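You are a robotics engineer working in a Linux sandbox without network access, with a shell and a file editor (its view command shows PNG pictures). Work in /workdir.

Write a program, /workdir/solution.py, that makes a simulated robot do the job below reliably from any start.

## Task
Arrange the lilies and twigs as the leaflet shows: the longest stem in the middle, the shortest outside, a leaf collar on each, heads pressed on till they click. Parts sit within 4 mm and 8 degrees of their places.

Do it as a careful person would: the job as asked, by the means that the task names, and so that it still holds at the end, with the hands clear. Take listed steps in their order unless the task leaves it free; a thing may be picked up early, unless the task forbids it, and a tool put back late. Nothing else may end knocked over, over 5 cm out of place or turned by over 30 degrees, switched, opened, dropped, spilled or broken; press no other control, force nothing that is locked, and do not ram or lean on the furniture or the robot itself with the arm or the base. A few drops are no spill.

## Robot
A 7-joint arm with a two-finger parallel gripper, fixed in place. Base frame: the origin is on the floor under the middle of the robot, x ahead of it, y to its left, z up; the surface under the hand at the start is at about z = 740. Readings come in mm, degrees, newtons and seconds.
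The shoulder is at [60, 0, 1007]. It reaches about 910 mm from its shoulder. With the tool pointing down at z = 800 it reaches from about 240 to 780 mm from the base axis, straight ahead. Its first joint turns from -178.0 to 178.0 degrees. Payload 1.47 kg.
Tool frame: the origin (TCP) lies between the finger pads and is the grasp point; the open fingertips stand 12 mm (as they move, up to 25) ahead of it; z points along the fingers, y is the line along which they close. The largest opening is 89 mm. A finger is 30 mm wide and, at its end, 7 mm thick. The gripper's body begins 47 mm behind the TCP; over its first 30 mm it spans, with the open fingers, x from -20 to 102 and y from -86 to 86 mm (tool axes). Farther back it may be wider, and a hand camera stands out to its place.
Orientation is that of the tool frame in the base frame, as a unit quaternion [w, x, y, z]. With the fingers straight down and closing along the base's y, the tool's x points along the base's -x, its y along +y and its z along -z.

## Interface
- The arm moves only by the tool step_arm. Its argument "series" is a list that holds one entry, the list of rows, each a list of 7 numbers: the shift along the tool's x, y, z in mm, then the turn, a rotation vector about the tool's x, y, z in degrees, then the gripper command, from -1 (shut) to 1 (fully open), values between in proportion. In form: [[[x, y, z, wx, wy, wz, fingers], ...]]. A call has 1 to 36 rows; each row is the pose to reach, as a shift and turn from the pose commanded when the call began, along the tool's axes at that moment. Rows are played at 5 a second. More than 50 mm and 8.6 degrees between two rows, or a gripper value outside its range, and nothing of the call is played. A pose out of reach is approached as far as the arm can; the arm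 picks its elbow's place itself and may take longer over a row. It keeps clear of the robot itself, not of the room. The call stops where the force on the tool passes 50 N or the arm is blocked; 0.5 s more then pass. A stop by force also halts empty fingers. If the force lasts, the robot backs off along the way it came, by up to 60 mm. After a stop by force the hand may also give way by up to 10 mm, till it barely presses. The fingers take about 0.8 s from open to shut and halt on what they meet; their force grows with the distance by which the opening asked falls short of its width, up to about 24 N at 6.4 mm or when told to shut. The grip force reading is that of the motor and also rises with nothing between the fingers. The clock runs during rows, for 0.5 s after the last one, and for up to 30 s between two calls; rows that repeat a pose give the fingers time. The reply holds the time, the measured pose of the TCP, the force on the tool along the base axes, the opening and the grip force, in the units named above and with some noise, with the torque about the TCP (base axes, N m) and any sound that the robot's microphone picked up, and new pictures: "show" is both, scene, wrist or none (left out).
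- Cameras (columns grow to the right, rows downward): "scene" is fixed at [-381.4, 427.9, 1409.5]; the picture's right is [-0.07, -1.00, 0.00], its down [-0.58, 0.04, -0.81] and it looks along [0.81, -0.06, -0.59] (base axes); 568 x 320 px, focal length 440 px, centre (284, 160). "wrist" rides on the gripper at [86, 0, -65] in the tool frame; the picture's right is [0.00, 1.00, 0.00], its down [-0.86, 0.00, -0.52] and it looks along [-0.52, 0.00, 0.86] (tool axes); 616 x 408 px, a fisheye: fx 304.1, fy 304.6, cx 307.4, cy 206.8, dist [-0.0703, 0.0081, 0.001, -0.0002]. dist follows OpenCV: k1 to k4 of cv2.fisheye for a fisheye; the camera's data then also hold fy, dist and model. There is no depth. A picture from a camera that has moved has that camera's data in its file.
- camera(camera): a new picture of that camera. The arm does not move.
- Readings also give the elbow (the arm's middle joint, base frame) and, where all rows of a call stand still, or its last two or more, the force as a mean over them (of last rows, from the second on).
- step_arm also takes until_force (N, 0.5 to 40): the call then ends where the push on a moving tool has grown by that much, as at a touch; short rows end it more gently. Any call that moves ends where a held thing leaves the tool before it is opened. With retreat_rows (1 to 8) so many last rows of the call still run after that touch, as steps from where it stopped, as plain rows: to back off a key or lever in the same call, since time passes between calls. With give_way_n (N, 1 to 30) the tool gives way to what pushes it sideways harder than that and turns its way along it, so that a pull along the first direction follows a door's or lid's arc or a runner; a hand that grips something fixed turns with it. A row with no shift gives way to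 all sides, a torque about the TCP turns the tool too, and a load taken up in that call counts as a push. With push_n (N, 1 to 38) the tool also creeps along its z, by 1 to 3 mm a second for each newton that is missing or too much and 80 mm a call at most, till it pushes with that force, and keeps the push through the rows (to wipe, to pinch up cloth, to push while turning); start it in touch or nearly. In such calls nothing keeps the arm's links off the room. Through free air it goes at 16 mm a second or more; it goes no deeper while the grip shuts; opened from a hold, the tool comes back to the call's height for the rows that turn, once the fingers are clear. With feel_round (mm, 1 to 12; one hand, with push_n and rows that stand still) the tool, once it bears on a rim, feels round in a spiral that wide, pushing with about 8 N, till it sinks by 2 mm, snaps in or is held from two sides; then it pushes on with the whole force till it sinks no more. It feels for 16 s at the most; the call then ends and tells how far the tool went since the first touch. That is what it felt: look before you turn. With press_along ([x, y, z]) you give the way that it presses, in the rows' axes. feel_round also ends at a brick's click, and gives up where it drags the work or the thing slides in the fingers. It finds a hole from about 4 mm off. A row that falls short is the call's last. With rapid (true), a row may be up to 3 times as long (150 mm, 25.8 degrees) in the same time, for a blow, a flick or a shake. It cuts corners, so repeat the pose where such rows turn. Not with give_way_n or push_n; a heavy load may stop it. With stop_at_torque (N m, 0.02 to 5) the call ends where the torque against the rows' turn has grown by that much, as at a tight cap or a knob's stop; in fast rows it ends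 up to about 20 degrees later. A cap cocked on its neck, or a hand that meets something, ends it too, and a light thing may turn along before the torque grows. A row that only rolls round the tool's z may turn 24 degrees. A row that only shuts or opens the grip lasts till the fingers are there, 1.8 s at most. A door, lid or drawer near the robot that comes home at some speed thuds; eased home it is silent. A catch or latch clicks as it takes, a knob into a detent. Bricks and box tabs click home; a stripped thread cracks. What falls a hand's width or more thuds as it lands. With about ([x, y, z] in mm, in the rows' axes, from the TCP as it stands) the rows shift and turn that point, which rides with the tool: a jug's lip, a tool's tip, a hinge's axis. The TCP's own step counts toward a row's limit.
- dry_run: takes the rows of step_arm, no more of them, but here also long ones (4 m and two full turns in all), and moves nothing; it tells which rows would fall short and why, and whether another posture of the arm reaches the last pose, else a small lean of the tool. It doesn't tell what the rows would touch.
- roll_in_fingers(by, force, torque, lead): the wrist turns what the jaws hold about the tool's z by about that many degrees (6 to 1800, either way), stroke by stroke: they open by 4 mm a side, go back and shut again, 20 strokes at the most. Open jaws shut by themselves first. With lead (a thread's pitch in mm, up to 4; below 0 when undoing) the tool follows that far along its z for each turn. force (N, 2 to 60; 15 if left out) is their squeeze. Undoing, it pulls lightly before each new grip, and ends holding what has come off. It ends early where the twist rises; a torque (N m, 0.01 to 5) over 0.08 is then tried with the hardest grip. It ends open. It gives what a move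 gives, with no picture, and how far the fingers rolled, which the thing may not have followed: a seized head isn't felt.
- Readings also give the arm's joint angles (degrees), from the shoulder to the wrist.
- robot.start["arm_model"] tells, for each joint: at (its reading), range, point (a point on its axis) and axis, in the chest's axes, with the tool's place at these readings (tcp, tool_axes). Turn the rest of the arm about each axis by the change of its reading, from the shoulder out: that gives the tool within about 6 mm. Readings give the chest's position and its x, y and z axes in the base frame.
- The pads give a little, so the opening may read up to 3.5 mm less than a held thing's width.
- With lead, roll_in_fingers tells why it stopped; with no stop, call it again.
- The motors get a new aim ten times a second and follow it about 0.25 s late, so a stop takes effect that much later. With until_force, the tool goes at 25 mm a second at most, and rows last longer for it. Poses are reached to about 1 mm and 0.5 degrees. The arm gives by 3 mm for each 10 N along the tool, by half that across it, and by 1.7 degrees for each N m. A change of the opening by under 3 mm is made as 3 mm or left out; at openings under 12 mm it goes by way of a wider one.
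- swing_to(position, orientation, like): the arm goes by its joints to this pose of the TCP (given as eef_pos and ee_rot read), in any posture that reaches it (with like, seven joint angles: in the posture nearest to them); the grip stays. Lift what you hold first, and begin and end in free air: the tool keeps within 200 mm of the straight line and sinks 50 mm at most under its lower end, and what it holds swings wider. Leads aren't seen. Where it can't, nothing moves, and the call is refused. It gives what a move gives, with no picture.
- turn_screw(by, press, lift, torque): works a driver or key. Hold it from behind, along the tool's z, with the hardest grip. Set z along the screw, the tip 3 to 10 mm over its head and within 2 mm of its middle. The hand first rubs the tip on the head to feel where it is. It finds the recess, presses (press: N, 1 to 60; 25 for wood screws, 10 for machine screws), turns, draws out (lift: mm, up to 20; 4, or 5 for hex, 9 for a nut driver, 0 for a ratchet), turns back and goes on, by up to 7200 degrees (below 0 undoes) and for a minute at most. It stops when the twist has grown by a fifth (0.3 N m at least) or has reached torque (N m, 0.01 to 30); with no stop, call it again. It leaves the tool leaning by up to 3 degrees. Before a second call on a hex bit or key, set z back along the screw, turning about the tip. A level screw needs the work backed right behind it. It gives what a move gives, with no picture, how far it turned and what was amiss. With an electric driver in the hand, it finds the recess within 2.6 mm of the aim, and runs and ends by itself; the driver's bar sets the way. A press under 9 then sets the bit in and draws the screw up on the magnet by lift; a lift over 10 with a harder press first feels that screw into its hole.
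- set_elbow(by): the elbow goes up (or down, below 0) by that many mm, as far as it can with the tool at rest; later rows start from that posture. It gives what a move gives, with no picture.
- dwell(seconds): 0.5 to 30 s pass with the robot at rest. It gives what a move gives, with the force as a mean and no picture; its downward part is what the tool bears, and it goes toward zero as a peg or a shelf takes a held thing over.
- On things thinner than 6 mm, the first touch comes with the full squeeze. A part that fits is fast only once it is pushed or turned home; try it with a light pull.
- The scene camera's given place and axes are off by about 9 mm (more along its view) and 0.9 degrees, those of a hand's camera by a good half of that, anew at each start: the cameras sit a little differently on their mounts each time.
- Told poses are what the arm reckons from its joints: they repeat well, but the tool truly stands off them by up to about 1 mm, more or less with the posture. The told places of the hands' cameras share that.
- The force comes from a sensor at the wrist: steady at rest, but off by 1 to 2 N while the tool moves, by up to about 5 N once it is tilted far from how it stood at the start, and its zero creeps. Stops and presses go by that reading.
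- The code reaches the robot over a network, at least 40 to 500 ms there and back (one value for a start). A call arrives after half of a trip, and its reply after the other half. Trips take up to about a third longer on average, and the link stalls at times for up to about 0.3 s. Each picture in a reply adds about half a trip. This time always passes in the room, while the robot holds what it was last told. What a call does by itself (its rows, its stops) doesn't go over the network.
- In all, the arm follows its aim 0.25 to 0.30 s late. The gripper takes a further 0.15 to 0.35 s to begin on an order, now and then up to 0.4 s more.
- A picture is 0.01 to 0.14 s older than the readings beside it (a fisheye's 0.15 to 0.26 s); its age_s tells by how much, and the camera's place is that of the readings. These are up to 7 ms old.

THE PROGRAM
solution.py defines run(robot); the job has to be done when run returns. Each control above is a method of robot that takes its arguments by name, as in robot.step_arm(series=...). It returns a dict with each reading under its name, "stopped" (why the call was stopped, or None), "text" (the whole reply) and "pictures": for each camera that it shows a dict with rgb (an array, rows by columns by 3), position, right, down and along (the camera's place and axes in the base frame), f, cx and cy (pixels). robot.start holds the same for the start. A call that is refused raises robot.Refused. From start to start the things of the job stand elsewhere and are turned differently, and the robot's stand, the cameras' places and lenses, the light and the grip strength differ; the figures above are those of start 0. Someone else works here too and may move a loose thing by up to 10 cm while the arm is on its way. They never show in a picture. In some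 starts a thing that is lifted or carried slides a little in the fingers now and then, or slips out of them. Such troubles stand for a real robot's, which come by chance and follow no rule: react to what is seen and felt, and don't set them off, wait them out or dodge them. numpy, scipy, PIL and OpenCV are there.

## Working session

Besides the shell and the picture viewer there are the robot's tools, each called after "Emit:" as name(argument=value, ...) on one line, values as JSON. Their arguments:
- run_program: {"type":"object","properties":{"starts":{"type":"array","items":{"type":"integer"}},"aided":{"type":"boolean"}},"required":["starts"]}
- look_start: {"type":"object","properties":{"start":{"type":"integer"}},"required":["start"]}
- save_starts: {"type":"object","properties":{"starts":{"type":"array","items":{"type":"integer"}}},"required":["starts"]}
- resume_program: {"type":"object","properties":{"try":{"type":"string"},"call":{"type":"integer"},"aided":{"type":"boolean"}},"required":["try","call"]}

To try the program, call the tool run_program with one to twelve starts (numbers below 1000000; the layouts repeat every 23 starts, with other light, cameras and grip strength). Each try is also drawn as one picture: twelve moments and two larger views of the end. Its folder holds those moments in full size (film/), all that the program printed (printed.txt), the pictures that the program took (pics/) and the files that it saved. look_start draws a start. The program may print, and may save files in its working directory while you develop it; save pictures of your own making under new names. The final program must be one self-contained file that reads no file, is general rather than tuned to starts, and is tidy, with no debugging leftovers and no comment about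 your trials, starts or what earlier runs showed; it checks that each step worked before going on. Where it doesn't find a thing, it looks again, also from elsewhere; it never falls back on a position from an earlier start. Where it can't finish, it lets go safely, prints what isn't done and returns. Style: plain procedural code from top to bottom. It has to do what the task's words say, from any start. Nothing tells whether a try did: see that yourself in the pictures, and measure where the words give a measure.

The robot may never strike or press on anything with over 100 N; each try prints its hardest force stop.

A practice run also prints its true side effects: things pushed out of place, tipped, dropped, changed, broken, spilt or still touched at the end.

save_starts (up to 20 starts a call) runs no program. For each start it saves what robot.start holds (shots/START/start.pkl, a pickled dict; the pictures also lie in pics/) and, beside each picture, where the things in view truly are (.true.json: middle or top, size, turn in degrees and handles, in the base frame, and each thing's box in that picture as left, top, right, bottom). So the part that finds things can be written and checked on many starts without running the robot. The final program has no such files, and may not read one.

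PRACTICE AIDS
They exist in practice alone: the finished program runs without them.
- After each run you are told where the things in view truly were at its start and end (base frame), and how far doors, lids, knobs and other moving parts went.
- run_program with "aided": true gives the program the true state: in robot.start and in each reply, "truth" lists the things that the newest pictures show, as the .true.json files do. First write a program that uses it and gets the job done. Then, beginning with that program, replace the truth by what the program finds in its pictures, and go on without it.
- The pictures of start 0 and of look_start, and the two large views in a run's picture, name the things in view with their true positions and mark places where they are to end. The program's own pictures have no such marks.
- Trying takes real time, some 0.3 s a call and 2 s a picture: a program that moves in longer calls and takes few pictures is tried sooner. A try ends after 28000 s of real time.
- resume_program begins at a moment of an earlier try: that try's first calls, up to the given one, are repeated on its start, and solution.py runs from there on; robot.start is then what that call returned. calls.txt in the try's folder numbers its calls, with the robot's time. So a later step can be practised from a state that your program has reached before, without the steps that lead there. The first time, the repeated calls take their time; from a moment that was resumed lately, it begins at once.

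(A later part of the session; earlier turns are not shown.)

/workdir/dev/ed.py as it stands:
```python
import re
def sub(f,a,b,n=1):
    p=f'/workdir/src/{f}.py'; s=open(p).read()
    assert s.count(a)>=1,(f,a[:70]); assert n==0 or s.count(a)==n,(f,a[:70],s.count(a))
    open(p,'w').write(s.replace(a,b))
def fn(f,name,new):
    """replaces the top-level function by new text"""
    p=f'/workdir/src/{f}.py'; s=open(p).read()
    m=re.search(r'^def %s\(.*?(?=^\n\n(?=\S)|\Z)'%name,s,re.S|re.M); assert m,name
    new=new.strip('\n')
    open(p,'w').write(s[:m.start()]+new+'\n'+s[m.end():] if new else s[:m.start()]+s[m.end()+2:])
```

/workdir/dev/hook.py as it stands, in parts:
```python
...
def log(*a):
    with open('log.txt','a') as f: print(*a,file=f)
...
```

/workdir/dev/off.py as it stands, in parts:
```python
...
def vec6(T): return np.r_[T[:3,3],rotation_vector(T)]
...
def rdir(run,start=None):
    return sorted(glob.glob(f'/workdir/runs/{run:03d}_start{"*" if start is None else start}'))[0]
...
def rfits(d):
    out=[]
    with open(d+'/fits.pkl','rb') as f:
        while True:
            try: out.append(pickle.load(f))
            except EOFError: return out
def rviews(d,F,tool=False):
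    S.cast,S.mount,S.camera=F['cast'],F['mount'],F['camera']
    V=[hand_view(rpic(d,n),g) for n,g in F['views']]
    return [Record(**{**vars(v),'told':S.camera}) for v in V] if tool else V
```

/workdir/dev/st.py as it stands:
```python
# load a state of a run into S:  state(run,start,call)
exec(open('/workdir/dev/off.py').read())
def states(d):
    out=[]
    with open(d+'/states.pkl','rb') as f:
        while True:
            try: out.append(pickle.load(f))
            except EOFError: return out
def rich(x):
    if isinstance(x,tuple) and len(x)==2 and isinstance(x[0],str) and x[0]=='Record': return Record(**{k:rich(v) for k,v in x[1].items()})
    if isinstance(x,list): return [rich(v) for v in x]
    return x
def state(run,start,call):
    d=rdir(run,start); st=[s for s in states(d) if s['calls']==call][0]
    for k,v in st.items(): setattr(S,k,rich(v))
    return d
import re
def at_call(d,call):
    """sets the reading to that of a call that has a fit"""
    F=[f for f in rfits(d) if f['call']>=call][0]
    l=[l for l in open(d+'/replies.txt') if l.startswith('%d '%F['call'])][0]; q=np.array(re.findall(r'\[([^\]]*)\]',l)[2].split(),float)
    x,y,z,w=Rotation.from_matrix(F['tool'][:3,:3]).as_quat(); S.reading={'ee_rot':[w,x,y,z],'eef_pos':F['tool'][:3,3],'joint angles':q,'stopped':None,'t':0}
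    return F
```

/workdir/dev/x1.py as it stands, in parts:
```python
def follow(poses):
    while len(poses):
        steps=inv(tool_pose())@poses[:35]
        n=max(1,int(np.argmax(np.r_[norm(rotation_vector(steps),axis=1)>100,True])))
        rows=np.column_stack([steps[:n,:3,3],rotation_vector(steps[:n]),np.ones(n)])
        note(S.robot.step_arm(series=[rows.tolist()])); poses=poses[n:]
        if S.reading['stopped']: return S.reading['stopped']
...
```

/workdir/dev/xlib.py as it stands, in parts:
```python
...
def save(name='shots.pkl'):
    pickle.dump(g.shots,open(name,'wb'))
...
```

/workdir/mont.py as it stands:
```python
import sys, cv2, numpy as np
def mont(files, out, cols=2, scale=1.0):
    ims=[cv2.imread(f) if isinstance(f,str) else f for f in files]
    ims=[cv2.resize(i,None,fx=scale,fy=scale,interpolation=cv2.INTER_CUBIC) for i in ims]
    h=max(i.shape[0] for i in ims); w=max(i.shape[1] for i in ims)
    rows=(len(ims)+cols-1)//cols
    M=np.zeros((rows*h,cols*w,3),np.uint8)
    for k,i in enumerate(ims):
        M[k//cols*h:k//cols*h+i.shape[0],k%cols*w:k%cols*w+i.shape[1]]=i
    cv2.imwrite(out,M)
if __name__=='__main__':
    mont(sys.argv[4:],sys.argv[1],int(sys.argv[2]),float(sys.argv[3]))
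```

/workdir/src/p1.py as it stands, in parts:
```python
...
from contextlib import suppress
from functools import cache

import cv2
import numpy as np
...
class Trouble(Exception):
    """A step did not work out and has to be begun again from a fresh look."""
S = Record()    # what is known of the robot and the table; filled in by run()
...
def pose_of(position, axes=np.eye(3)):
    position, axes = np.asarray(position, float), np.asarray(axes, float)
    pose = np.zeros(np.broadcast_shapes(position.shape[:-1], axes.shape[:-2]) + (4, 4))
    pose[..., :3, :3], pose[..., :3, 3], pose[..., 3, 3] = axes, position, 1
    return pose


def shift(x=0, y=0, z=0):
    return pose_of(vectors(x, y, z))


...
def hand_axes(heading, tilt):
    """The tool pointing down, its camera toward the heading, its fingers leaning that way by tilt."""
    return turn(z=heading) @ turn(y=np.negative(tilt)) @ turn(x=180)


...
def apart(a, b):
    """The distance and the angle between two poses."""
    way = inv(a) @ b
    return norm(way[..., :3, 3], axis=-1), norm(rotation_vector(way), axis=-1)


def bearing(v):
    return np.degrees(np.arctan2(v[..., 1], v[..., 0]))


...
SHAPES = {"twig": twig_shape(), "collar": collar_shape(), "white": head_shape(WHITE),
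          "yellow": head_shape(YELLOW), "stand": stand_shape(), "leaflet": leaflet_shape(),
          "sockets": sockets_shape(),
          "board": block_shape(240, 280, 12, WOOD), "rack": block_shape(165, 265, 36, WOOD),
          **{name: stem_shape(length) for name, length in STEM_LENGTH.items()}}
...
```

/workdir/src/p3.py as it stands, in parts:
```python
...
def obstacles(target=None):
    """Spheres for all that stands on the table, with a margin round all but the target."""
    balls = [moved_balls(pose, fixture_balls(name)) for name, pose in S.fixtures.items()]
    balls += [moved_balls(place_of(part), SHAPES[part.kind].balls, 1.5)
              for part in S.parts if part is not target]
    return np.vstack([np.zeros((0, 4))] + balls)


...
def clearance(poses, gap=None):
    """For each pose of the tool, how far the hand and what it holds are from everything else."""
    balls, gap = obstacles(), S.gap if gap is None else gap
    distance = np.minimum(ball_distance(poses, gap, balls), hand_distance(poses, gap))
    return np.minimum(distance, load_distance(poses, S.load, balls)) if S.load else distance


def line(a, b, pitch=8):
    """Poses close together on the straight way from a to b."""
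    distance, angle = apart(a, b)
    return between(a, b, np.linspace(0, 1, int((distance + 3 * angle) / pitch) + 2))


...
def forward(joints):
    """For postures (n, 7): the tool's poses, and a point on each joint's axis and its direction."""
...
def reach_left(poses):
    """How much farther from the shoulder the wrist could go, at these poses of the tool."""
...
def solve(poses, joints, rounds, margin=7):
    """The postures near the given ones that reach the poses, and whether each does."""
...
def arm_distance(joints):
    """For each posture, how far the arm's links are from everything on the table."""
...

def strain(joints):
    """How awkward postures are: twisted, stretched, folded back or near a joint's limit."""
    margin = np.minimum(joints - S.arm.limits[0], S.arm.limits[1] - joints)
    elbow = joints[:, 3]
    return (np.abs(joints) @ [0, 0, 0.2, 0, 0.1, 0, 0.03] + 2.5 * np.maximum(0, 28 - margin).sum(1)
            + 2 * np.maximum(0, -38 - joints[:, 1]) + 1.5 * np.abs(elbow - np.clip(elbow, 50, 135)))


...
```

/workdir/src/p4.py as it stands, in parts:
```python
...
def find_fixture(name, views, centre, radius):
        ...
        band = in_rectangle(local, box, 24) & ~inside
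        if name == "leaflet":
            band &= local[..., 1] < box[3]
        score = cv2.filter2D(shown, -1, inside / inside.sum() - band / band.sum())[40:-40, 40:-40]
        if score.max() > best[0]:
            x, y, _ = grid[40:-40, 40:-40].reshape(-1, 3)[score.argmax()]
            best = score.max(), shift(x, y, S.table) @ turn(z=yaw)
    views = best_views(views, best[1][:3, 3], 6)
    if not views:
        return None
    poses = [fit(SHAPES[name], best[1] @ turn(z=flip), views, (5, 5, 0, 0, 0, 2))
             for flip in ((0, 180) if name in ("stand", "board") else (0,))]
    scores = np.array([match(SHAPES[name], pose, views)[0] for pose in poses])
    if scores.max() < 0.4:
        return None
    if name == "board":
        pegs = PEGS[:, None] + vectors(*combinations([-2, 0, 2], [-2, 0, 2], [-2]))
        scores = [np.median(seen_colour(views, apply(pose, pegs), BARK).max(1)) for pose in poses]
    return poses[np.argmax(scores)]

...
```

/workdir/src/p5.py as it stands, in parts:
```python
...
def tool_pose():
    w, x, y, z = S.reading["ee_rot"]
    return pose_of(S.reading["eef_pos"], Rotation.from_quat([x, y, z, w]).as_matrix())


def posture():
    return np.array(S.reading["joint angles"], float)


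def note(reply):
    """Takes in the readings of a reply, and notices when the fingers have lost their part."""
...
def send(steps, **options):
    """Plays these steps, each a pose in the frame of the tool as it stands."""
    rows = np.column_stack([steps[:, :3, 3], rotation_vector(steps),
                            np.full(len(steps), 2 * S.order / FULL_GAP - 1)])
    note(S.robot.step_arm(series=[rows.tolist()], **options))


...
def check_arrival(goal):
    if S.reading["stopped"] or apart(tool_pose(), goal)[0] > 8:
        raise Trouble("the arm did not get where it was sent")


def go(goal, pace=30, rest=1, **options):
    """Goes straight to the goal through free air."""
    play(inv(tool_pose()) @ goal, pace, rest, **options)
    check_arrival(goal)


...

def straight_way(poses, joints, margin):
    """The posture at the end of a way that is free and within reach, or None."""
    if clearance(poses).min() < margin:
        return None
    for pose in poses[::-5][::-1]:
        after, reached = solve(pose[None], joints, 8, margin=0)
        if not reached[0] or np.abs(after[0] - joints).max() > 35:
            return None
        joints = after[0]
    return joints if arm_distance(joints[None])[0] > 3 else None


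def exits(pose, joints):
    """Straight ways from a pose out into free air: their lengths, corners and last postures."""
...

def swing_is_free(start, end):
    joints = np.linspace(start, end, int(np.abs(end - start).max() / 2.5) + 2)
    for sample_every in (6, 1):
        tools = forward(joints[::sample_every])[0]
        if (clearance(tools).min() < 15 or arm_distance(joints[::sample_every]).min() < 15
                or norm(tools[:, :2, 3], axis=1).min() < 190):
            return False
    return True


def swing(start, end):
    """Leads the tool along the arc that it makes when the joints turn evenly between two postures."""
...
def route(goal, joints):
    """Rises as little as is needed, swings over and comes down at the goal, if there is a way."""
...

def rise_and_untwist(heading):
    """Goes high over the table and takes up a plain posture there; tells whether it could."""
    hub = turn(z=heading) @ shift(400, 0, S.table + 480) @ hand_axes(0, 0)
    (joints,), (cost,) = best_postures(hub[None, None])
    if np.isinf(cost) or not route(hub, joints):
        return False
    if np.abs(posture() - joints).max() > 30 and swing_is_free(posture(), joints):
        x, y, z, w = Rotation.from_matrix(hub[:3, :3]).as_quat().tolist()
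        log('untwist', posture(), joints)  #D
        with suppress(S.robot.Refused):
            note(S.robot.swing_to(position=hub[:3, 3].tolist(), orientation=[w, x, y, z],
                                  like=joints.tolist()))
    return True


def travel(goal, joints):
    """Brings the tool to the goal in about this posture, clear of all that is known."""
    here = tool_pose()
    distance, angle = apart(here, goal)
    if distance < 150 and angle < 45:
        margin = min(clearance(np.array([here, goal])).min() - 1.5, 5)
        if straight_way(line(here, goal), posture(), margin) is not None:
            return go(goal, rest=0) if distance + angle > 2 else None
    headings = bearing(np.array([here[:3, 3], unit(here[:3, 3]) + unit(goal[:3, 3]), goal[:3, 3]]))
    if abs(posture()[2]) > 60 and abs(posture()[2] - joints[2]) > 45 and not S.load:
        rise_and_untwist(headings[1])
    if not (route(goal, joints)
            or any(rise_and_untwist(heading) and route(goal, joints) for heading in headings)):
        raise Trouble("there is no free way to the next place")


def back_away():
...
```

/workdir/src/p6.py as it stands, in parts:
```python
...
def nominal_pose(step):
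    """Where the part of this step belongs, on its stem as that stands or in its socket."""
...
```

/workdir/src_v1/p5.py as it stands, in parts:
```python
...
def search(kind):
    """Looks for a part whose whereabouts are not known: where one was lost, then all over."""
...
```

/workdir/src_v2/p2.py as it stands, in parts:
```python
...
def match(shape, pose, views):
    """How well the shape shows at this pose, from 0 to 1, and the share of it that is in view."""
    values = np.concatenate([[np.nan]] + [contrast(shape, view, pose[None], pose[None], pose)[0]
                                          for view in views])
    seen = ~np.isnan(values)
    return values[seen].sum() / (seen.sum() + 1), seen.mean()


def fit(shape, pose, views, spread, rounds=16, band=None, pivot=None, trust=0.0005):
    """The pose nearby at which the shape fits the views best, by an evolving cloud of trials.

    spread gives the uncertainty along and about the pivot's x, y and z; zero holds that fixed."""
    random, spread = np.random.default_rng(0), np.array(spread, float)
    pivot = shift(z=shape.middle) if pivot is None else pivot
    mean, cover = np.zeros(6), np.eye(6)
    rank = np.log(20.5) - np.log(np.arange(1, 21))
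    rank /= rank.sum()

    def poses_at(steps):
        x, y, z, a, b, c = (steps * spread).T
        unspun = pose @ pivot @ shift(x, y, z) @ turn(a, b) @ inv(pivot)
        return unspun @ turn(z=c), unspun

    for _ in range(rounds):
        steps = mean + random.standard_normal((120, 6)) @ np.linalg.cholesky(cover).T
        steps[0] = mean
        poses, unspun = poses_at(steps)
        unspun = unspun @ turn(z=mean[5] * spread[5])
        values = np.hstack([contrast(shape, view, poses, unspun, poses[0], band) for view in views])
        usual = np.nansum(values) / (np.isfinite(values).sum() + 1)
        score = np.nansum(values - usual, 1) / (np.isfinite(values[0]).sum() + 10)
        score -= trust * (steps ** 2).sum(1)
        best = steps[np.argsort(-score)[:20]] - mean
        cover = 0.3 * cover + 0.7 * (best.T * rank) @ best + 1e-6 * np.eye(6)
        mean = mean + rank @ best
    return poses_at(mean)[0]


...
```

```bash
cd /workdir && cat > dev/cg.py <<'E'
import re,glob,sys
for f in sorted(glob.glob('/workdir/runs/0*/log.txt')):
    if int(f.split('/')[-2][:3])<int(sys.argv[1]): continue
    L=open(f).read().splitlines(); last=None
    for i,l in enumerate(L):
        if l.startswith('plan'): last=l
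        if l.startswith('gap') and last and last.split()[1] in sys.argv[2:]:
            m=re.search(r"\(array\(\[(.*?)\]\), '(.*?)'",last)
            if not m: continue
            st=[float(x) for x in m.group(1).split(',')]
            nxt=[x for x in L[i+1:i+6] if 'fit load' in x][:1]
            t=re.search(r'd \[(.*?)\].*?tilt (\S+)',nxt[0]) if nxt else None
            print(f.split('/')[-2],st,m.group(2),'gap',l.split()[1],(re.sub(' +',' ',t.group(1)),t.group(2)) if t else '')
E
python dev/cg.py 12 collar | awk '!/0.0, 0.0, 0.0\] .* gap 1(3.9|4.0|4.1)/' | cut -c1-130
```

```text
023_start26 [12.0, 14.0, 0.0, -4.0, 1.0] 46+29 gap 14.4 ('-1.3 -0.4 1.1 0.9 0.9 1. ', '2/1')
023_start31 [12.0, 14.0, 15.0, 0.0, 1.0] 40+21 gap 14.5 (' 0.3 -0.7 -0.8 0.9 -4.2 -1.2', '12/11')
023_start31 [12.0, 14.0, -15.0, 4.0, 1.0] 42+49 gap 14.5 ('-4.3 0. 1.8 1. -5.7 1.1', '13/7')
023_start31 [12.0, 14.0, -15.0, -8.0, 1.0] 38+22 gap 14.5 ('-0.2 -0.3 -0.1 -0. -0.4 0.8', '7/7')
023_start31 [12.0, 14.0, 0.0, 11.0, 0.0] 50+45 gap 14.5 (' 0.6 -0.3 -0.5 0.2 -2. 0.2', '6/6')
023_start31 [28.3, 83.5, 75.0, 6.0, 2.0] 107+70 gap 84.0 ('-0.5 -0.3 -0. -0.3 -1.7 -1. ', '2/2')
023_start41 [12.0, 14.0, 15.0, -8.0, 0.0] 48+53 gap 14.8 ('-1.4 -0. -0.1 0.3 -2.1 0.1', '10/10')
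023_start41 [12.0, 14.0, 0.0, -8.0, 1.0] 52+58 gap 15.7 ('-0.2 1.6 0.2 -4.1 -0.7 -8.9', '4/11')
023_start41 [12.0, 14.0, -15.0, 11.0, 0.0] 40+58 gap 14.8 (' 0.7 0. -0.5 -0.4 0.5 0.9', '0/1')
023_start41 [12.0, 14.0, 0.0, -8.0, 1.0] 84+77 gap 15.9 (' 5.3 0.2 -6. 3.2 -11. 16.1', '11/22')
023_start41 [28.3, 83.5, 30.0, 0.0, 0.0] 79+100 gap 83.5 (' 0.9 0. -0.3 0.3 0.2 -0. ', '0/1')
023_start41 [12.0, 14.0, 0.0, -8.0, 0.0] 23+50 gap 14.5 ('-1.5 -0.1 1.1 0.6 -4.4 -0.2', '5/5')
023_start41 [28.3, 83.5, 90.0, 0.0, 1.0] 90+304 gap 83.5 (' 0.5 0.1 0.4 0.4 -0.3 0.2', '88/86')
023_start41 [12.0, 14.0, 0.0, -4.0, 0.0] 23+51 gap 14.5 ('-1.4 -0.3 0.8 -0.5 -1.5 -0.6', '2/2')
023_start41 [12.0, 14.0, 0.0, -4.0, 0.0] 20+55 gap 14.5 ('-0.6 0.1 0.4 0.2 0.2 -1.3', '1/1')
023_start41 [28.3, 83.5, 90.0, 6.0, 1.0] 96+279 gap 83.5 ('-0.7 -0.1 0.2 0.1 -1. -0.6', '87/86')
023_start41 [12.0, 14.0, 0.0, -4.0, 0.0] 22+83 gap 14.5 (' 0.4 -0.3 -0.1 0.6 0.5 -0.9', '1/1')
023_start41 [12.0, 14.0, 0.0, -8.0, 0.0] 23+53 gap 14.5 (' 0. -0.1 0.2 0.1 0.2 -0.9', '0/1')
023_start48 [12.0, 14.0, 15.0, -4.0, 0.0] 45+27 gap 14.8 (' 0.4 -0.6 -0.3 -0.2 -0.9 -0.1', '10/11')
023_start48 [12.0, 14.0, -15.0, -8.0, 1.0] 34+21 gap 14.3 ('-0.7 -0.6 0.1 -0.3 -1.3 -0.5', '12/12')
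023_start48 [12.0, 14.0, 0.0, 8.0, 2.0] 87+21 gap 16.0 ('-1.8 1. 0.9 -2.4 -7.6 -4.2', '10/34')
023_start48 [12.0, 14.0, 0.0, 8.0, 2.0] 98+20 gap 3.9 
```

```bash
cd /workdir && cat dev/off.py | head -40; cat > /tmp/a.py <<'E'
exec(open('/workdir/dev/st.py').read())
d=state(23,41,284)
print(vec6(S.fixtures['stand']))
for step in (9,10,11,12,13):
    p=nominal_pose(step); print(step,p[:3,3],'leaf dir',bearing(p[:3,0]),'radial',bearing(p[:3,3]),'axis',p[:3,2]*100)
p=nominal_pose(10)
for heading in (0,180):
  for tilt in range(-60,61,15):
    T=p@shift(z=12)@hand_axes(heading,tilt)@shift(0,0,-13)
    print(heading,tilt,[round(float(reach_left((pose_of(h*p[:3,2])@T)[None])[0])) for h in (0,22,52,72)])
E
OMP_NUM_THREADS=1 python /tmp/a.py; cat dev/t15.py
```

```text
import sys,time,importlib; sys.path[:0]=['/workdir/dev','/workdir']
import glob,pickle
from cam import survey,load
from mont import mont
for f in sorted(glob.glob('/workdir/src/p?.py')): exec(compile(open(f).read(),f,'exec'))
np.set_printoptions(precision=2, suppress=True, linewidth=170)
import os; DEBUG=os.environ.get("D")
def log(*a):
    if DEBUG: print(*a)
def log_grasps(*a): pass
S.load=None; S.floor=740
def rpose(r):
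    w,x,y,z=r['ee_rot']; return pose_of(r['eef_pos'],Rotation.from_quat([x,y,z,w]).as_matrix())
def setup(shots,cal=True):
    shots=[r for r in shots if 'wrist' in r['pictures']]
    pics=[r['pictures']['wrist'] for r in shots]
    S.camera=inv(rpose(shots[0]))@told_eye(pics[0]); S.cast=colour_cast(pics)
    S.mount=calibrate(pics) if cal is True else shift(*cal[:3])@turn(*cal[3:])
    return [hand_view(p,r['finger_gap']) for p,r in zip(pics,shots)]
def vec6(T): return np.r_[T[:3,3],rotation_vector(T)]
def draw(view,items,centre=None,size=60,out=300):
    c=centre if centre is not None else point_of(items[0][1],z=SHAPES[items[0][0]].middle)
    E=inv(eye_of(view)); l=apply(E,[c]); u,v=[float(a[0]) for a in to_pixels(view.lens,l)]; h=size*304/norm(l); k=out/(2*h)
    M=np.array([[k,0,-(u-h)*k],[0,k,-(v-h)*k]])
    im=cv2.warpAffine(np.ascontiguousarray(view.lens['rgb'][...,::-1]),M,(out,out),flags=cv2.INTER_CUBIC)
    im=np.clip(im*1.25,0,255).astype(np.uint8)
    for kind,pose in items:
        a,b,col,_=outline(shape_at(kind,pose) if pose[2,3]>700 else SHAPES[kind],inv(E@pose)[:3,3]); p=apply(E@pose,(a+b)[:len(a)//2]/2)
        for x,y in zip(*to_pixels(view.lens,p)): cv2.circle(im,(int(round((x-u+h)*k*16)),int(round((y-v+h)*k*16))),16,(0,0,255),-1,cv2.LINE_AA,4)
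    return im
def maps_im(view):
    m=np.nan_to_num(view.maps,nan=0); col=np.array([[120,60,20],[0,200,0],[0,55,130],[255,255,255],[0,230,255],[0,0,0],[30,70,110],[255,0,255],[0,0,0],[0,0,0]])
    im=np.clip(np.einsum('kij,kc->ijc',m,col),0,255).astype(np.uint8); im[np.isnan(view.maps[0])]=(0,0,90); return im
import json
def rdir(run,start=None):
    return sorted(glob.glob(f'/workdir/runs/{run:03d}_start{"*" if start is None else start}'))[0]
def rpic(d,n):
    n=rnums(d)[n]
    p=json.load(open(f'{d}/pics/{n:03d}_wrist.json')); p['rgb']=cv2.imread(f'{d}/pics/{n:03d}_wrist.png')[...,::-1].copy(); return p
def rnums(d): return sorted(int(os.path.basename(f).split('_')[0]) for f in glob.glob(d+'/pics/*_wrist.json'))
[446.23 408.29 740.     0.     0.    45.85]
9 [366.56 294.6  825.42] leaf dir 102.21544597750994 radial 38.7880010487379 axis [-14.24 -16.66  97.57]
10 [557.28 490.76 825.5 ] leaf dir 169.6498851673442 radial 41.368649055752435 axis [14.47 15.29 97.76]
11 [411.41 340.2  850.53] leaf dir 160.59193000479598 radial 39.587334872498985 axis [-7.48 -8.17 99.38]
12 [511.59 444.7  850.6 ] leaf dir 111.33589914898572 radial 40.99857352564881 axis [ 8.62 10.89 99.03]
13 [461.06 395.25 875.94] leaf dir 125.8843049848351 radial 40.60551465210042 axis [-0.32  3.78 99.93]
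0 -60 [92, 88, 82, 77]
0 -45 [68, 62, 53, 47]
0 -30 [36, 29, 18, 10]
0 -15 [-2, -10, -22, -30]
0 0 [-43, -51, -63, -71]
0 15 [-84, -91, -103, -111]
0 30 [-121, -128, -138, -146]
0 45 [-154, -160, -168, -174]
0 60 [-180, -184, -190, -195]
180 -60 [-180, -184, -190, -195]
180 -45 [-154, -160, -168, -174]
180 -30 [-121, -128, -138, -146]
180 -15 [-84, -91, -103, -111]
180 0 [-43, -51, -63, -71]
180 15 [-2, -10, -22, -30]
180 30 [36, 29, 18, 10]
180 45 [68, 62, 53, 47]
180 60 [92, 88, 82, 77]
# ideal-spot put feasibility for collars and heads
exec(open('/workdir/dev/t6.py').read().split("if __name__")[0])
for s in map(int,sys.argv[1:]):
    fake(s); out=[]; t=time.time(); ideal={}
    for k in ('collar','white'):
        p=loose_parts(k)[0]; pl=resting_places(p); ideal[k]=pl.poses[0]
    S.parts=[]
    for step,(kind,sock,_) in enumerate(STEPS):
        p=Record(kind=kind,pose=None,step=None,tried=[],failures=0)
        if kind not in RODS:
            p.pose=ideal['collar'] @ shift(z=-2.5) if kind=='collar' else shift(z=-2)@ideal['white']; S.parts.append(p); pl=places_for(step); g=plan_grasp(p,pl)
            if g:
                pp=plan_put(p,g,g.in_hand,pl); tag='%s%+d/%d:%.0f+%.0f'%(kind[0],g.style[2],g.style[3],g.cost,pp.cost)
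                if kind=='collar' and pp.entry<50: tag+='(e%.0f)'%pp.entry
                if g.cost+pp.cost<90: tag='.'
            else: tag='NONE'
            out.append(tag); S.parts.remove(p)
        p.pose=inv(S.fixtures['stand'])@nominal_pose(step); p.step=step; S.parts.append(p)
    st=S.fixtures['stand']; print(s,'r%.0f rel%.0f'%(norm(st[:2,3]),(bearing(st[:3,1])-bearing(st[:3,3])+180)%360-180),' '.join(out),flush=True)
```

View /workdir/runs/023_start41/film.png

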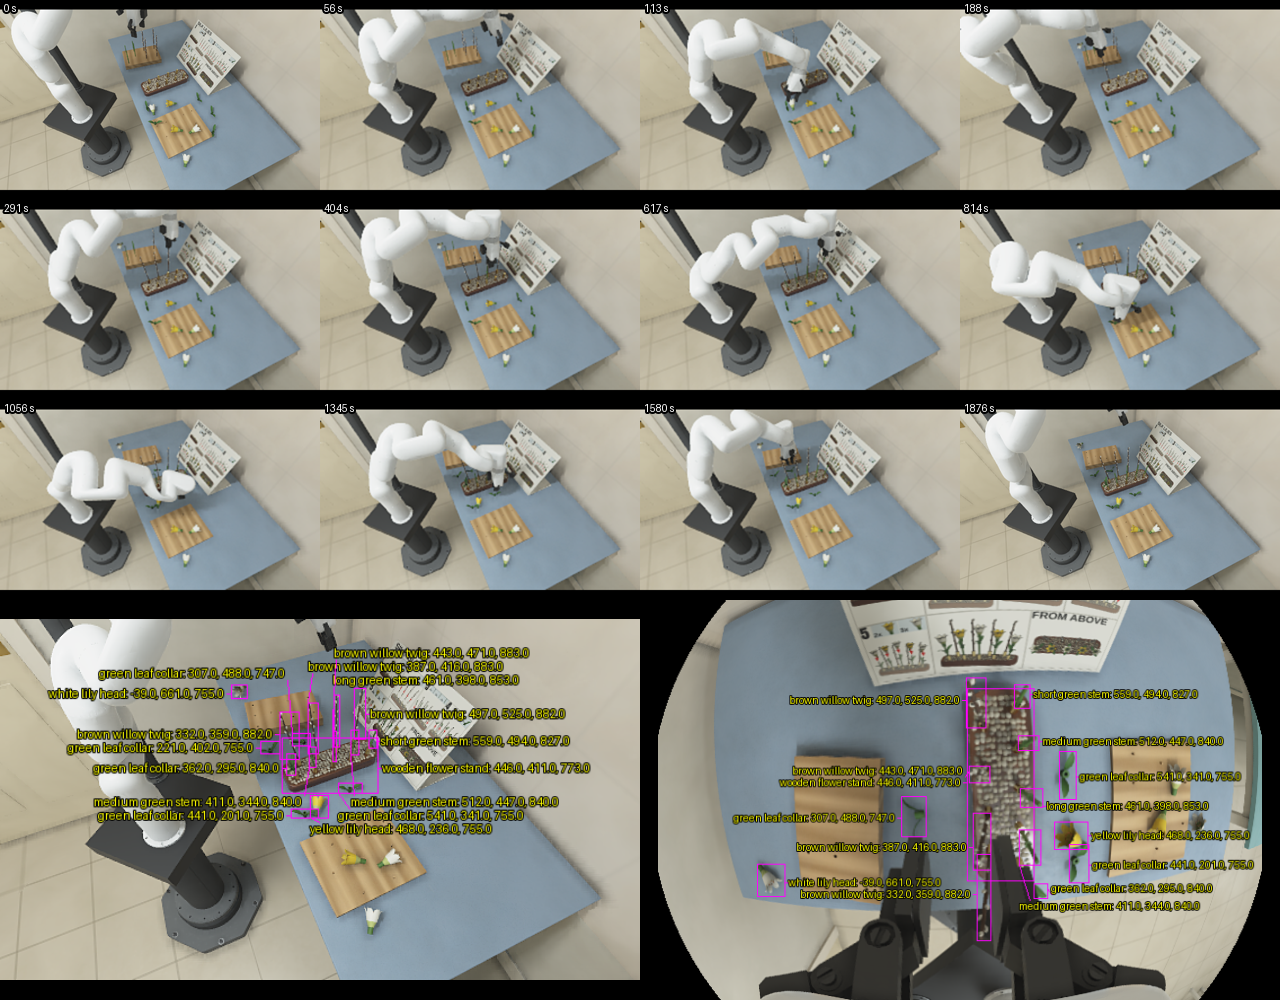

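```bash
cd /workdir && cat > /tmp/a.py <<'E'
exec(open('/workdir/dev/st.py').read())
d=state(23,41,323)
def detail(q):
    q=np.array([q],float); tools,points,_=forward(q)
    flange, back = points[:, 6], tools[:, :3, 2]
    knots = np.stack([flange - 25 * back, flange - 97 * back, points[:, 5], points[:, 3]], 1)
    centres = np.concatenate([np.linspace(knots[:, k], knots[:, k + 1], count, axis=1) for k, count in enumerate((3, 3, 9))], 1)[0]
    B=obstacles(); D=norm(centres[:,None]-B[:,:3],axis=-1)-B[:,3]
    print('pts',points[0].round(0).tolist()); print('dist',D.min(1).round(0),B[D.min(0).argmin()], arm_distance(q))
detail([15,35,53,121,-31,55,29]); detail([14,33,54,121,-28,57,28])
print([l for l in open(d+'/replies.txt') if l.startswith(('313 ','314 ','315 ','316 '))])
d=state(23,48,405); print(posture()); detail(posture()); print(len(exits(tool_pose(),posture())), clearance(tool_pose()[None]))
E
OMP_NUM_THREADS=1 python /tmp/a.py; cat dev/t6.py
```

```text
pts [[60.0, 0.0, 1007.0], [60.0, 0.0, 1007.0], [222.0, 44.0, 1247.0], [237.0, 91.0, 1229.0], [266.0, 374.0, 1024.0], [266.0, 374.0, 1024.0], [255.0, 430.0, 914.0]]
dist [ 93.  95. 102. 102.  77.  62.  62.  82. 115. 154. 195. 237. 279. 322. 365.] [312.45 354.21 981.98   3.8 ] [2.01]
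pts [[60.0, 0.0, 1007.0], [60.0, 0.0, 1007.0], [215.0, 39.0, 1253.0], [230.0, 86.0, 1236.0], [266.0, 373.0, 1037.0], [266.0, 373.0, 1037.0], [256.0, 428.0, 927.0]]
dist [ 90.  92. 103. 103.  81.  71.  71.  92. 126. 164. 205. 246. 289. 332. 375.] [312.45 354.21 981.98   3.8 ] [10.56]
['313 828.6 [495.0, 96.2, 780.3] [0.0, 1.5, 0.2] 14.8 27.5 [-28.  31.  44. 117. -27.  59.  11.] None []\n', '314 831.7 [495.7, 96.3, 835.6] [0.1, 1.4, -0.2] 14.8 27.5 [-30.  24.  48. 116. -21.  65.   7.] None []\n', '315 837.6 [234.8, 392.2, 1116.3] [0.0, 1.2, -0.1] 14.8 28.2 [  2.  13.  73.  85.  -8. 106.  16.] None []\n', '316 840.5 [235.1, 394.1, 814.9] [-0.5, 1.2, 0.6] 14.8 28.1 [ 11.  30.  59. 120. -26.  62.  26.] None []\n']
[-102.8   94.3   81.1  132.8  -42.3   69.8  -80.7]
pts [[60.0, -0.0, 1007.0], [60.0, -0.0, 1007.0], [-5.0, -285.0, 985.0], [46.0, -296.0, 977.0], [378.0, -188.0, 943.0], [378.0, -188.0, 943.0], [439.0, -89.0, 902.0]]
dist [212. 232. 248. 248. 268. 290. 290. 326. 364. 402. 442. 476. 507. 539. 573.] [542.62  37.94 795.38   3.  ] [-15.82]
0 [45.]
exec(open('/workdir/dev/off.py').read())
from cam import start
def fake(s):
    st=start(s); S.arm=arm_model(st); S.reading=st; S.gap=88.8; S.table=740; S.camera=inv(rpose(st))@told_eye(st['pictures']['wrist'])
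    S.fixtures,S.parts,S.outline=pickle.load(open(f'/workdir/dev/world{s}.pkl','rb'))
    S.holes=np.array([inv(S.fixtures["rack"])@p.pose for p in S.parts if p.kind in RODS])
    for p in S.parts:
        p.tried=[]; p.failures=0
        if p.kind not in RODS:   # settle on the support
            if p.kind=='collar' and p.pose[2,2]>.9: p.pose=pose_of(p.pose[:3,3])@turn(z=bearing(p.pose[:3,0]))
            b=moved_balls(p.pose,SHAPES[p.kind].balls); h=(b[:,2]-b[:,3]-support_height(b[:,:3],-3)).min()
            p.pose=shift(z=-h-(1 if p.kind=='collar' and p.pose[2,2]>.9 else 0.5))@p.pose
if __name__=='__main__':
  for s in map(int,sys.argv[1:]):
    fake(s); out=[]; t=time.time()
    for step,(kind,sock,_) in enumerate(STEPS):
        c=sorted([p for p in S.parts if p.kind==kind and p.step is None],key=lambda p:norm(middle_of(p)[:2]))
        pl=places_for(step)
        for p in c:
            g=plan_grasp(p,pl)
            if g: break
        if g:
            pp=plan_put(p,g,g.in_hand,pl); tag='%s%+d/%d:%.0f+%.0f'%(kind[0],g.style[2],g.style[3],g.cost,pp.cost)
            if kind=='collar' and pp.entry<50: tag+='(e%.0f)'%pp.entry
            if g.cost+pp.cost<110 or kind in RODS and g.cost+pp.cost<150: tag='.'
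        else:
            for p in c:
                g=plan_grasp(p,resting_places(p)) if kind not in RODS else None
                if g: break
            tag='%s:%s r%.0f'%(kind[0],'RELOC%+d w%.0f c%.0f'%(g.style[2],g.width,g.cost) if g else 'NONE!',norm(middle_of(p)[:2]))
        out.append(tag); p.pose=inv(S.fixtures['stand'])@nominal_pose(step); p.step=step
    print(s,' '.join(out),'t%.0f'%(time.time()-t),flush=True)
```

```bash
cd /workdir && grep -c untwist runs/02[123]*/log.txt; grep -h -A0 untwist runs/023*/log.txt | head -8; cat > /tmp/a.py <<'E'
exec(open('/workdir/dev/st.py').read())
rows=[]
for run,s,c in ((23,41,323),(23,31,318),(23,48,341)):
    d=state(run,s,c)
    Q=np.array([np.array(re.findall(r'\[([^\]]*)\]',l)[2].split(),float) for l in open(d+'/replies.txt')])
    for a,b in zip(Q,Q[1:]):
        if abs(a-b).max()<25: continue
        # assume the arc of a swing toward b's untwisted posture
        arc=forward(np.linspace(a,b,int(abs(a-b).max()/6)+2))[0]; q=a
        for p in arc: q=solve(p[None],q,3,margin=0)[0][0]
        rows.append(np.r_[a,b,q])
R=np.array(rows); np.save('/tmp/R.npy',R)
e=R[:,16]-R[:,9]; print(len(R),np.percentile(abs(e),[50,80,95,100]), np.percentile(abs(R[:,9]-R[:,2]),[50,80,95,100]))
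print(np.polyfit(R[:,16]-R[:,2],R[:,9]-R[:,2],1))
for r in R[np.argsort(-abs(e))[:10]]: print(r[:7].astype(int),r[7:14].astype(int),r[14:].astype(int))
E
OMP_NUM_THREADS=1 python /tmp/a.py
```

```text
runs/021_start23/log.txt:0
runs/021_start25/log.txt:0
runs/022_start19/log.txt:0
runs/023_start26/log.txt:1
runs/023_start31/log.txt:1
runs/023_start41/log.txt:1
runs/023_start48/log.txt:1
untwist [ 21.7 -16.8  50.4  83.9  13.4 106.4  -4.4] [ 87.4  -9.1   0.   84.4   0.  104.8   8.6]
--
untwist [-41.8 -27.3  37.5  92.8  17.4 108.4 -16.1] [ 17.1 -18.6   0.   93.3   0.  105.3   2.5]
--
untwist [ 28.4 -15.5  29.5  87.9   7.8 105.5   0.2] [ 66.7 -13.    0.   88.2   0.  104.8   7.9]
--
untwist [ 16.9 -19.3  45.5  86.8  14.3 106.   -5.1] [ 78.4 -10.9   0.   86.2   0.  104.7   8.4]
202 [ 1.11  2.65  8.57 99.78] [11.5  20.   36.85 78.  ]
[ 0.93 -1.34]
[-48  32 116 102 -33  92 -49] [-42 -27  38  93  17 108 -16] [-93  31 137  92 -21 110  26]
[ 28  45   3  50   2  90 -68] [ 19  64  71  20 -59 112 -58] [ 28  52   3  30   0 101 -67]
[ 17 -19  46  87  14 106  -5] [ 76 -11   2  86   0 105   8] [ 16 -18  46  85  13 106  -4]
[-42 -27  38  93  17 108 -16] [ 16 -18   0  93   0 105   2] [-42 -26  38  92  16 108 -15]
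[ -2  58  39  68 -40  50 -76] [ 20  73   8  22  -7  69 -94] [ 14  73  36  23 -36  70 -88]
[ 28 -16  30  88   8 106   0] [ 64 -13   2  88   0 105   7] [ 27 -15  29  87   7 105   0]
[ 19  62  66  21 -53 112 -58] [-22 -17  40 120  12  82 -13] [ 27  62  67  -3 -64 154   0]
[ 52   8  28 119 -38  62  62] [ 89 -10  22 128 -39  44  27] [ 68 -12  41 128 -32  41  22]
[ 34 -48  30 126  25  89 -16] [ 12  -1  74 109  -4  41   9] [ -2  -6  85 109   4  40   3]
[ 10  54  28  70 -26  47  94] [-34   6  62 133  -8  44  10] [-42   8  70 132 -11  44  12]
```

```bash
cd /workdir && sed -n 40,70p dev/off.py; cat > /tmp/a.py <<'E'
exec(open('/workdir/dev/st.py').read())
for run,s in ((23,31),(23,26)):
    d=rdir(run,s); out=[]
    for F in rfits(d):
        if F['tag']!='stand' or F['call']<260: continue
        V=rviews(d,F,False); sc,seen=match(SHAPES['sockets'],F['after'],V)
        t=[t for t in F['truth'] or [] if 'stand' in t['name']]
        e=norm((F['after'][:2,3]-t[0]['centre'][:2])) if t else -1
        out.append('%d:%.2f/%.1f d%.1f e%.1f'%(F['call'],sc,seen*len(V),apart(F['before'],F['after'])[0],e))
    print(s,'  '.join(out))
E
OMP_NUM_THREADS=1 python /tmp/a.py
```

```text
def rnums(d): return sorted(int(os.path.basename(f).split('_')[0]) for f in glob.glob(d+'/pics/*_wrist.json'))
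def rfits(d):
    out=[]
    with open(d+'/fits.pkl','rb') as f:
        while True:
            try: out.append(pickle.load(f))
            except EOFError: return out
def rviews(d,F,tool=False):
    S.cast,S.mount,S.camera=F['cast'],F['mount'],F['camera']
    V=[hand_view(rpic(d,n),g) for n,g in F['views']]
    return [Record(**{**vars(v),'told':S.camera}) for v in V] if tool else V
31 272:0.20/0.9 d2.3 e1.2  277:0.18/2.0 d1.4 e2.0  282:0.19/0.9 d1.3 e1.5  285:0.19/1.8 d0.5 e0.9  291:0.21/1.2 d0.7 e1.1  309:0.22/2.0 d1.7 e0.7  312:0.23/4.0 d0.4 e1.1  318:0.24/2.0 d0.0 e1.1  352:0.24/2.0 d0.8 e0.6  355:0.23/4.0 d0.1 e0.5  361:0.24/2.0 d0.0 e0.5  404:0.22/2.0 d0.3 e0.5  407:0.24/4.0 d0.1 e0.5  413:0.25/2.0 d0.1 e0.6  433:0.13/0.0 d2.3 e2.2  436:0.18/0.5 d0.5 e1.8  447:0.22/0.7 d1.3 e1.0  496:0.33/0.1 d2.4 e1.4  499:0.26/0.4 d0.6 e0.8  506:0.19/0.4 d1.3 e0.5  526:0.20/0.4 d0.9 e0.9  529:0.20/0.9 d0.3 e1.1  537:0.22/0.9 d0.5 e1.7  557:0.00/0.0 d0.0 e1.7  560:0.29/0.0 d9.8 e9.9  562:0.13/0.3 d24.6 e34.0
26 262:0.21/1.8 d2.0 e3.5  265:0.22/3.5 d0.3 e3.7  271:0.21/1.7 d0.6 e3.1  288:0.12/1.5 d1.5 e1.7  291:0.11/3.5 d1.1 e0.9  309:0.17/2.0 d1.3 e0.7
```

```bash
cd /workdir && cp -r src src_v3 && cat > /tmp/e.py <<'E'
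exec(open('/workdir/dev/ed.py').read())
# ---- fitting
sub('p2','''    random, spread = np.random.default_rng(0), np.array(spread, float)
''','''    if not views:
        return pose
    random, spread = np.random.default_rng(0), np.array(spread, float)
''')
# ---- postures
fn('p3','strain','''def strain(joints):
    """How awkward postures are: twisted, stretched, folded back or near a joint's limit."""
    margin = np.minimum(joints - S.arm.limits[0], S.arm.limits[1] - joints)
    easy = np.clip(joints, [-180, -38, -180, 50, -110, -15, -180], [180, 180, 180, 135, 110, 180, 180])
    return (np.abs(joints) @ [0, 0, 0.2, 0, 0.1, 0, 0.03] + 2.5 * np.maximum(0, 28 - margin).sum(1)
            + np.abs(joints - easy) @ [0, 2, 0, 1.5, 1, 1.5, 0])
''')
# ---- moving
fn('p5','straight_way','''def follow(poses, joints):
    """The postures that the arm takes up by itself along these poses, or None if it cannot."""
    postures = [joints]
    for pose in poses[::-5][::-1]:
        (after,), (reached,) = solve(pose[None], postures[-1], 8, margin=0)
        if not reached or np.abs(after - postures[-1]).max() > 35:
            return None
        postures.append(after)
    return np.array(postures)


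def straight_way(poses, joints, margin):
    """The posture at the end of a way that is free and within reach, or None."""
    postures = follow(poses, joints) if clearance(poses).min() > margin else None
    if postures is None:
        return None
    distance = arm_distance(postures)
    return postures[-1] if distance.min() > min(distance[0] - 3, 8) else None
''')
fn('p5','swing_is_free','''def swing_is_free(start, end, arm_margin):
    joints = np.linspace(start, end, int(np.abs(end - start).max() / 2.5) + 2)
    for samples in (joints[::6], joints):
        tools = forward(samples)[0]
        if (clearance(tools).min() < 15 or arm_distance(samples).min() < arm_margin
                or norm(tools[:, :2, 3], axis=1).min() < 190):
            return False
    return True


def arc_between(start, end):
    """The way of the tool when the joints turn evenly between two postures."""
    return forward(np.linspace(start, end, int(2 * np.abs(end - start).max()) + 2))[0]
''')
fn('p5','swing','''def swing(arc):
    """Leads the tool along an arc."""
    distance, angle = apart(arc[:-1], arc[1:])
    rows = np.cumsum(np.maximum(distance / 32, angle / 5.5)).astype(int)
    arc = arc[1:][np.diff(rows, append=-1) != 0]
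    for piece in np.array_split(arc, len(arc) // 25 + 1):
        send(inv(tool_pose()) @ piece)
        check_arrival(piece[-1])


def go_by(corners):
    for pose in corners:
        if apart(tool_pose(), pose)[0] > 2:
            go(pose, rest=0)


def as_good(joints, planned):
    """Whether a posture that the arm takes up by itself will do for the one that was planned."""
    both = np.array([joints, planned])
    distance, effort = arm_distance(both), strain(both)
    return distance[0] > min(distance[1] - 8, 70) and effort[0] < effort[1] + 18
''')
fn('p5','route','''def route(goal, joints, picky=False):
    """Rises as little as is needed, swings over and comes down at the goal, if there is a way."""
    ways_out, ways_in = exits(tool_pose(), posture()), exits(goal, joints)
    if not ways_out or not ways_in:
        return False
    margin = min(15, arm_distance(np.array([way[2] for way in ways_out])).max() - 3)
    pairs = sorted(product(ways_out, ways_in), key=lambda pair: pair[0][0] + pair[1][0])
    free = (pair for pair in pairs[:150] if swing_is_free(pair[0][2], pair[1][2], margin))
    for (_, out, start), (_, back, end) in islice(free, 6):
        arc, corners = arc_between(start, end), [*back[::-1], goal]
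        postures = follow(np.vstack([arc[::4], *map(line, corners, corners[1:])]), start)
        if postures is None or arm_distance(postures).min() < min(margin, 5):
            continue
        if picky and not as_good(postures[-1], joints):
            return False
        go_by(out)
        swing(arc)
        go_by(corners[1:])
        return True
    return False
''')
fn('p5','rise_and_untwist','''def untwist(base, twist=0, roll=0):
    """Goes high over the table and takes up a posture with these angles of the first, the third
    and the last joint; tells whether it could."""
    joints = np.array([base, -14, twist, 86, 0, 100, roll])
    hub = forward(joints[None])[0][0]
    if not route(hub, joints):
        go_by(max(exits(tool_pose(), posture()), key=lambda way: way[0], default=(0, []))[1])
    if np.abs(posture() - joints).max() < 15:
        return True
    if not swing_is_free(posture(), joints, min(15, arm_distance(posture()[None])[0] - 3)):
        return False
    x, y, z, w = Rotation.from_matrix(hub[:3, :3]).as_quat().tolist()
    log('untwist', posture(), joints)  #D
    with suppress(S.robot.Refused):
        note(S.robot.swing_to(position=hub[:3, 3].tolist(), orientation=[w, x, y, z],
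                              like=joints.tolist()))
    return not S.reading["stopped"]
''')
fn('p5','travel','''def travel(goal, joints):
    """Brings the tool to the goal in about this posture, clear of all that is known."""
    here = tool_pose()
    distance, angle = apart(here, goal)
    if distance < 150 and angle < 45:
        margin = min(clearance(np.array([here, goal])).min() - 1.5, 5)
        if straight_way(line(here, goal), posture(), margin) is not None:
            return go(goal, rest=0) if distance + angle > 2 else None
    if route(goal, joints, picky=True):
        return
    for angles in (joints[[0, 2, 6]], [bearing(goal[:3, 3])], [bearing(here[:3, 3])]):
        untwist(*angles)
        if route(goal, joints):
            return
    raise Trouble("there is no free way to the next place")
''')
sub('p5','''    """Goes high over the table and takes up a posture with these angles of the first, the third
    and the last joint; tells whether it could."""''','''    """Goes high over the table and, if it can, takes up a posture there with these angles of the
    first, the third and the last joint."""''')
sub('p5','''    if np.abs(posture() - joints).max() < 15:
        return True
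    if not swing_is_free(posture(), joints, min(15, arm_distance(posture()[None])[0] - 3)):
        return False
    x, y, z, w = Rotation.from_matrix(hub[:3, :3]).as_quat().tolist()
    log('untwist', posture(), joints)  #D
    with suppress(S.robot.Refused):
        note(S.robot.swing_to(position=hub[:3, 3].tolist(), orientation=[w, x, y, z],
                              like=joints.tolist()))
    return not S.reading["stopped"]
''','''    margin = min(15, arm_distance(posture()[None])[0] - 3)
    if np.abs(posture() - joints).max() > 15 and swing_is_free(posture(), joints, margin):
        x, y, z, w = Rotation.from_matrix(hub[:3, :3]).as_quat().tolist()
        log('untwist', posture(), joints)  #D
        with suppress(S.robot.Refused):
            note(S.robot.swing_to(position=hub[:3, 3].tolist(), orientation=[w, x, y, z],
                                  like=joints.tolist()))
''')
sub('p1','from functools import cache\n','from functools import cache\nfrom itertools import islice, product\n')
E
python /tmp/e.py; cat > /tmp/a.py <<'E'
exec(open('/workdir/dev/st.py').read())
d=state(23,48,405)
for q in ([0,-14,0,86,0,100,0],[0,-14,45,86,0,100,0],[0,-14,80,86,0,100,0]):
    T=forward(np.array([q],float))[0][0]; print(T[:3,3],T[:3,2])
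E
OMP_NUM_THREADS=1 python /tmp/a.py; ls dev; cat dev/rs.py
```

```text
[ 451.36   -0.   1249.83] [ 0.14 -0.   -0.99]
[ 326.73  310.08 1218.73] [ 0.17 -0.07 -0.98]
[  99.74  431.85 1162.13] [ 0.22 -0.1  -0.97]
_resume.py
ba.py
cal0.npy
cal1.npy
cal10.npy
cal11.npy
cal12.npy
cal13.npy
cal14.npy
cal15.npy
cal16.npy
cal17.npy
cal18.npy
cal19.npy
cal2.npy
cal20.npy
cal21.npy
cal22.npy
cal3.npy
cal4.npy
cal5.npy
cal6.npy
cal7.npy
cal8.npy
cal9.npy
cam.py
cg.py
e1.py
e2.py
e3.py
e4.py
e5.py
e6.py
e7.py
ed.py
hook.py
jp.py
kin.py
lint.py
mk19.py
off.py
rs.py
s5.py
sf.py
sheet.py
st.py
sv.py
t1.py
t10.py
t11.py
t12.py
t13.py
t14.py
t15.py
t2.py
t3.py
t4.py
t5.py
t6.py
t7.py
t8.py
t9.py
top.py
world0.pkl
world1.pkl
world10.pkl
world11.pkl
world12.pkl
world13.pkl
world14.pkl
world15.pkl
world16.pkl
world17.pkl
world18.pkl
world19.pkl
world2.pkl
world20.pkl
world21.pkl
world22.pkl
world3.pkl
world4.pkl
world5.pkl
world6.pkl
world7.pkl
world8.pkl
world9.pkl
x1.py
x2.py
xlib.py
# rs.py run start call [python code to patch the state] -> dev/_resume.py
import sys,pickle,base64,glob
d=sorted(glob.glob(f'/workdir/runs/{int(sys.argv[1]):03d}_start{sys.argv[2]}'))[0]; call=int(sys.argv[3])
out=[]
with open(d+'/states.pkl','rb') as f:
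    while True:
        try: out.append(pickle.load(f))
        except EOFError: break
st=[s for s in out if s['calls']==call][0]
open('/workdir/dev/_resume.py','w').write('''
def run(robot):
    import base64
    st=_pk.loads(base64.b64decode(%r))
    for k,v in st.items(): setattr(S,k,_rich(v))
    for k,v in DEFAULTS.items():
        if not hasattr(S,k): setattr(S,k,v)
    S.robot=robot; S.calls-=1; S.pics=-1; note(robot.start)
    %s
    try: work()
    except Trouble as t: print('Giving up',t)
    let_go_safely(); report()
'''%(base64.b64encode(pickle.dumps(st)),sys.argv[4] if len(sys.argv)>4 else ''))
```

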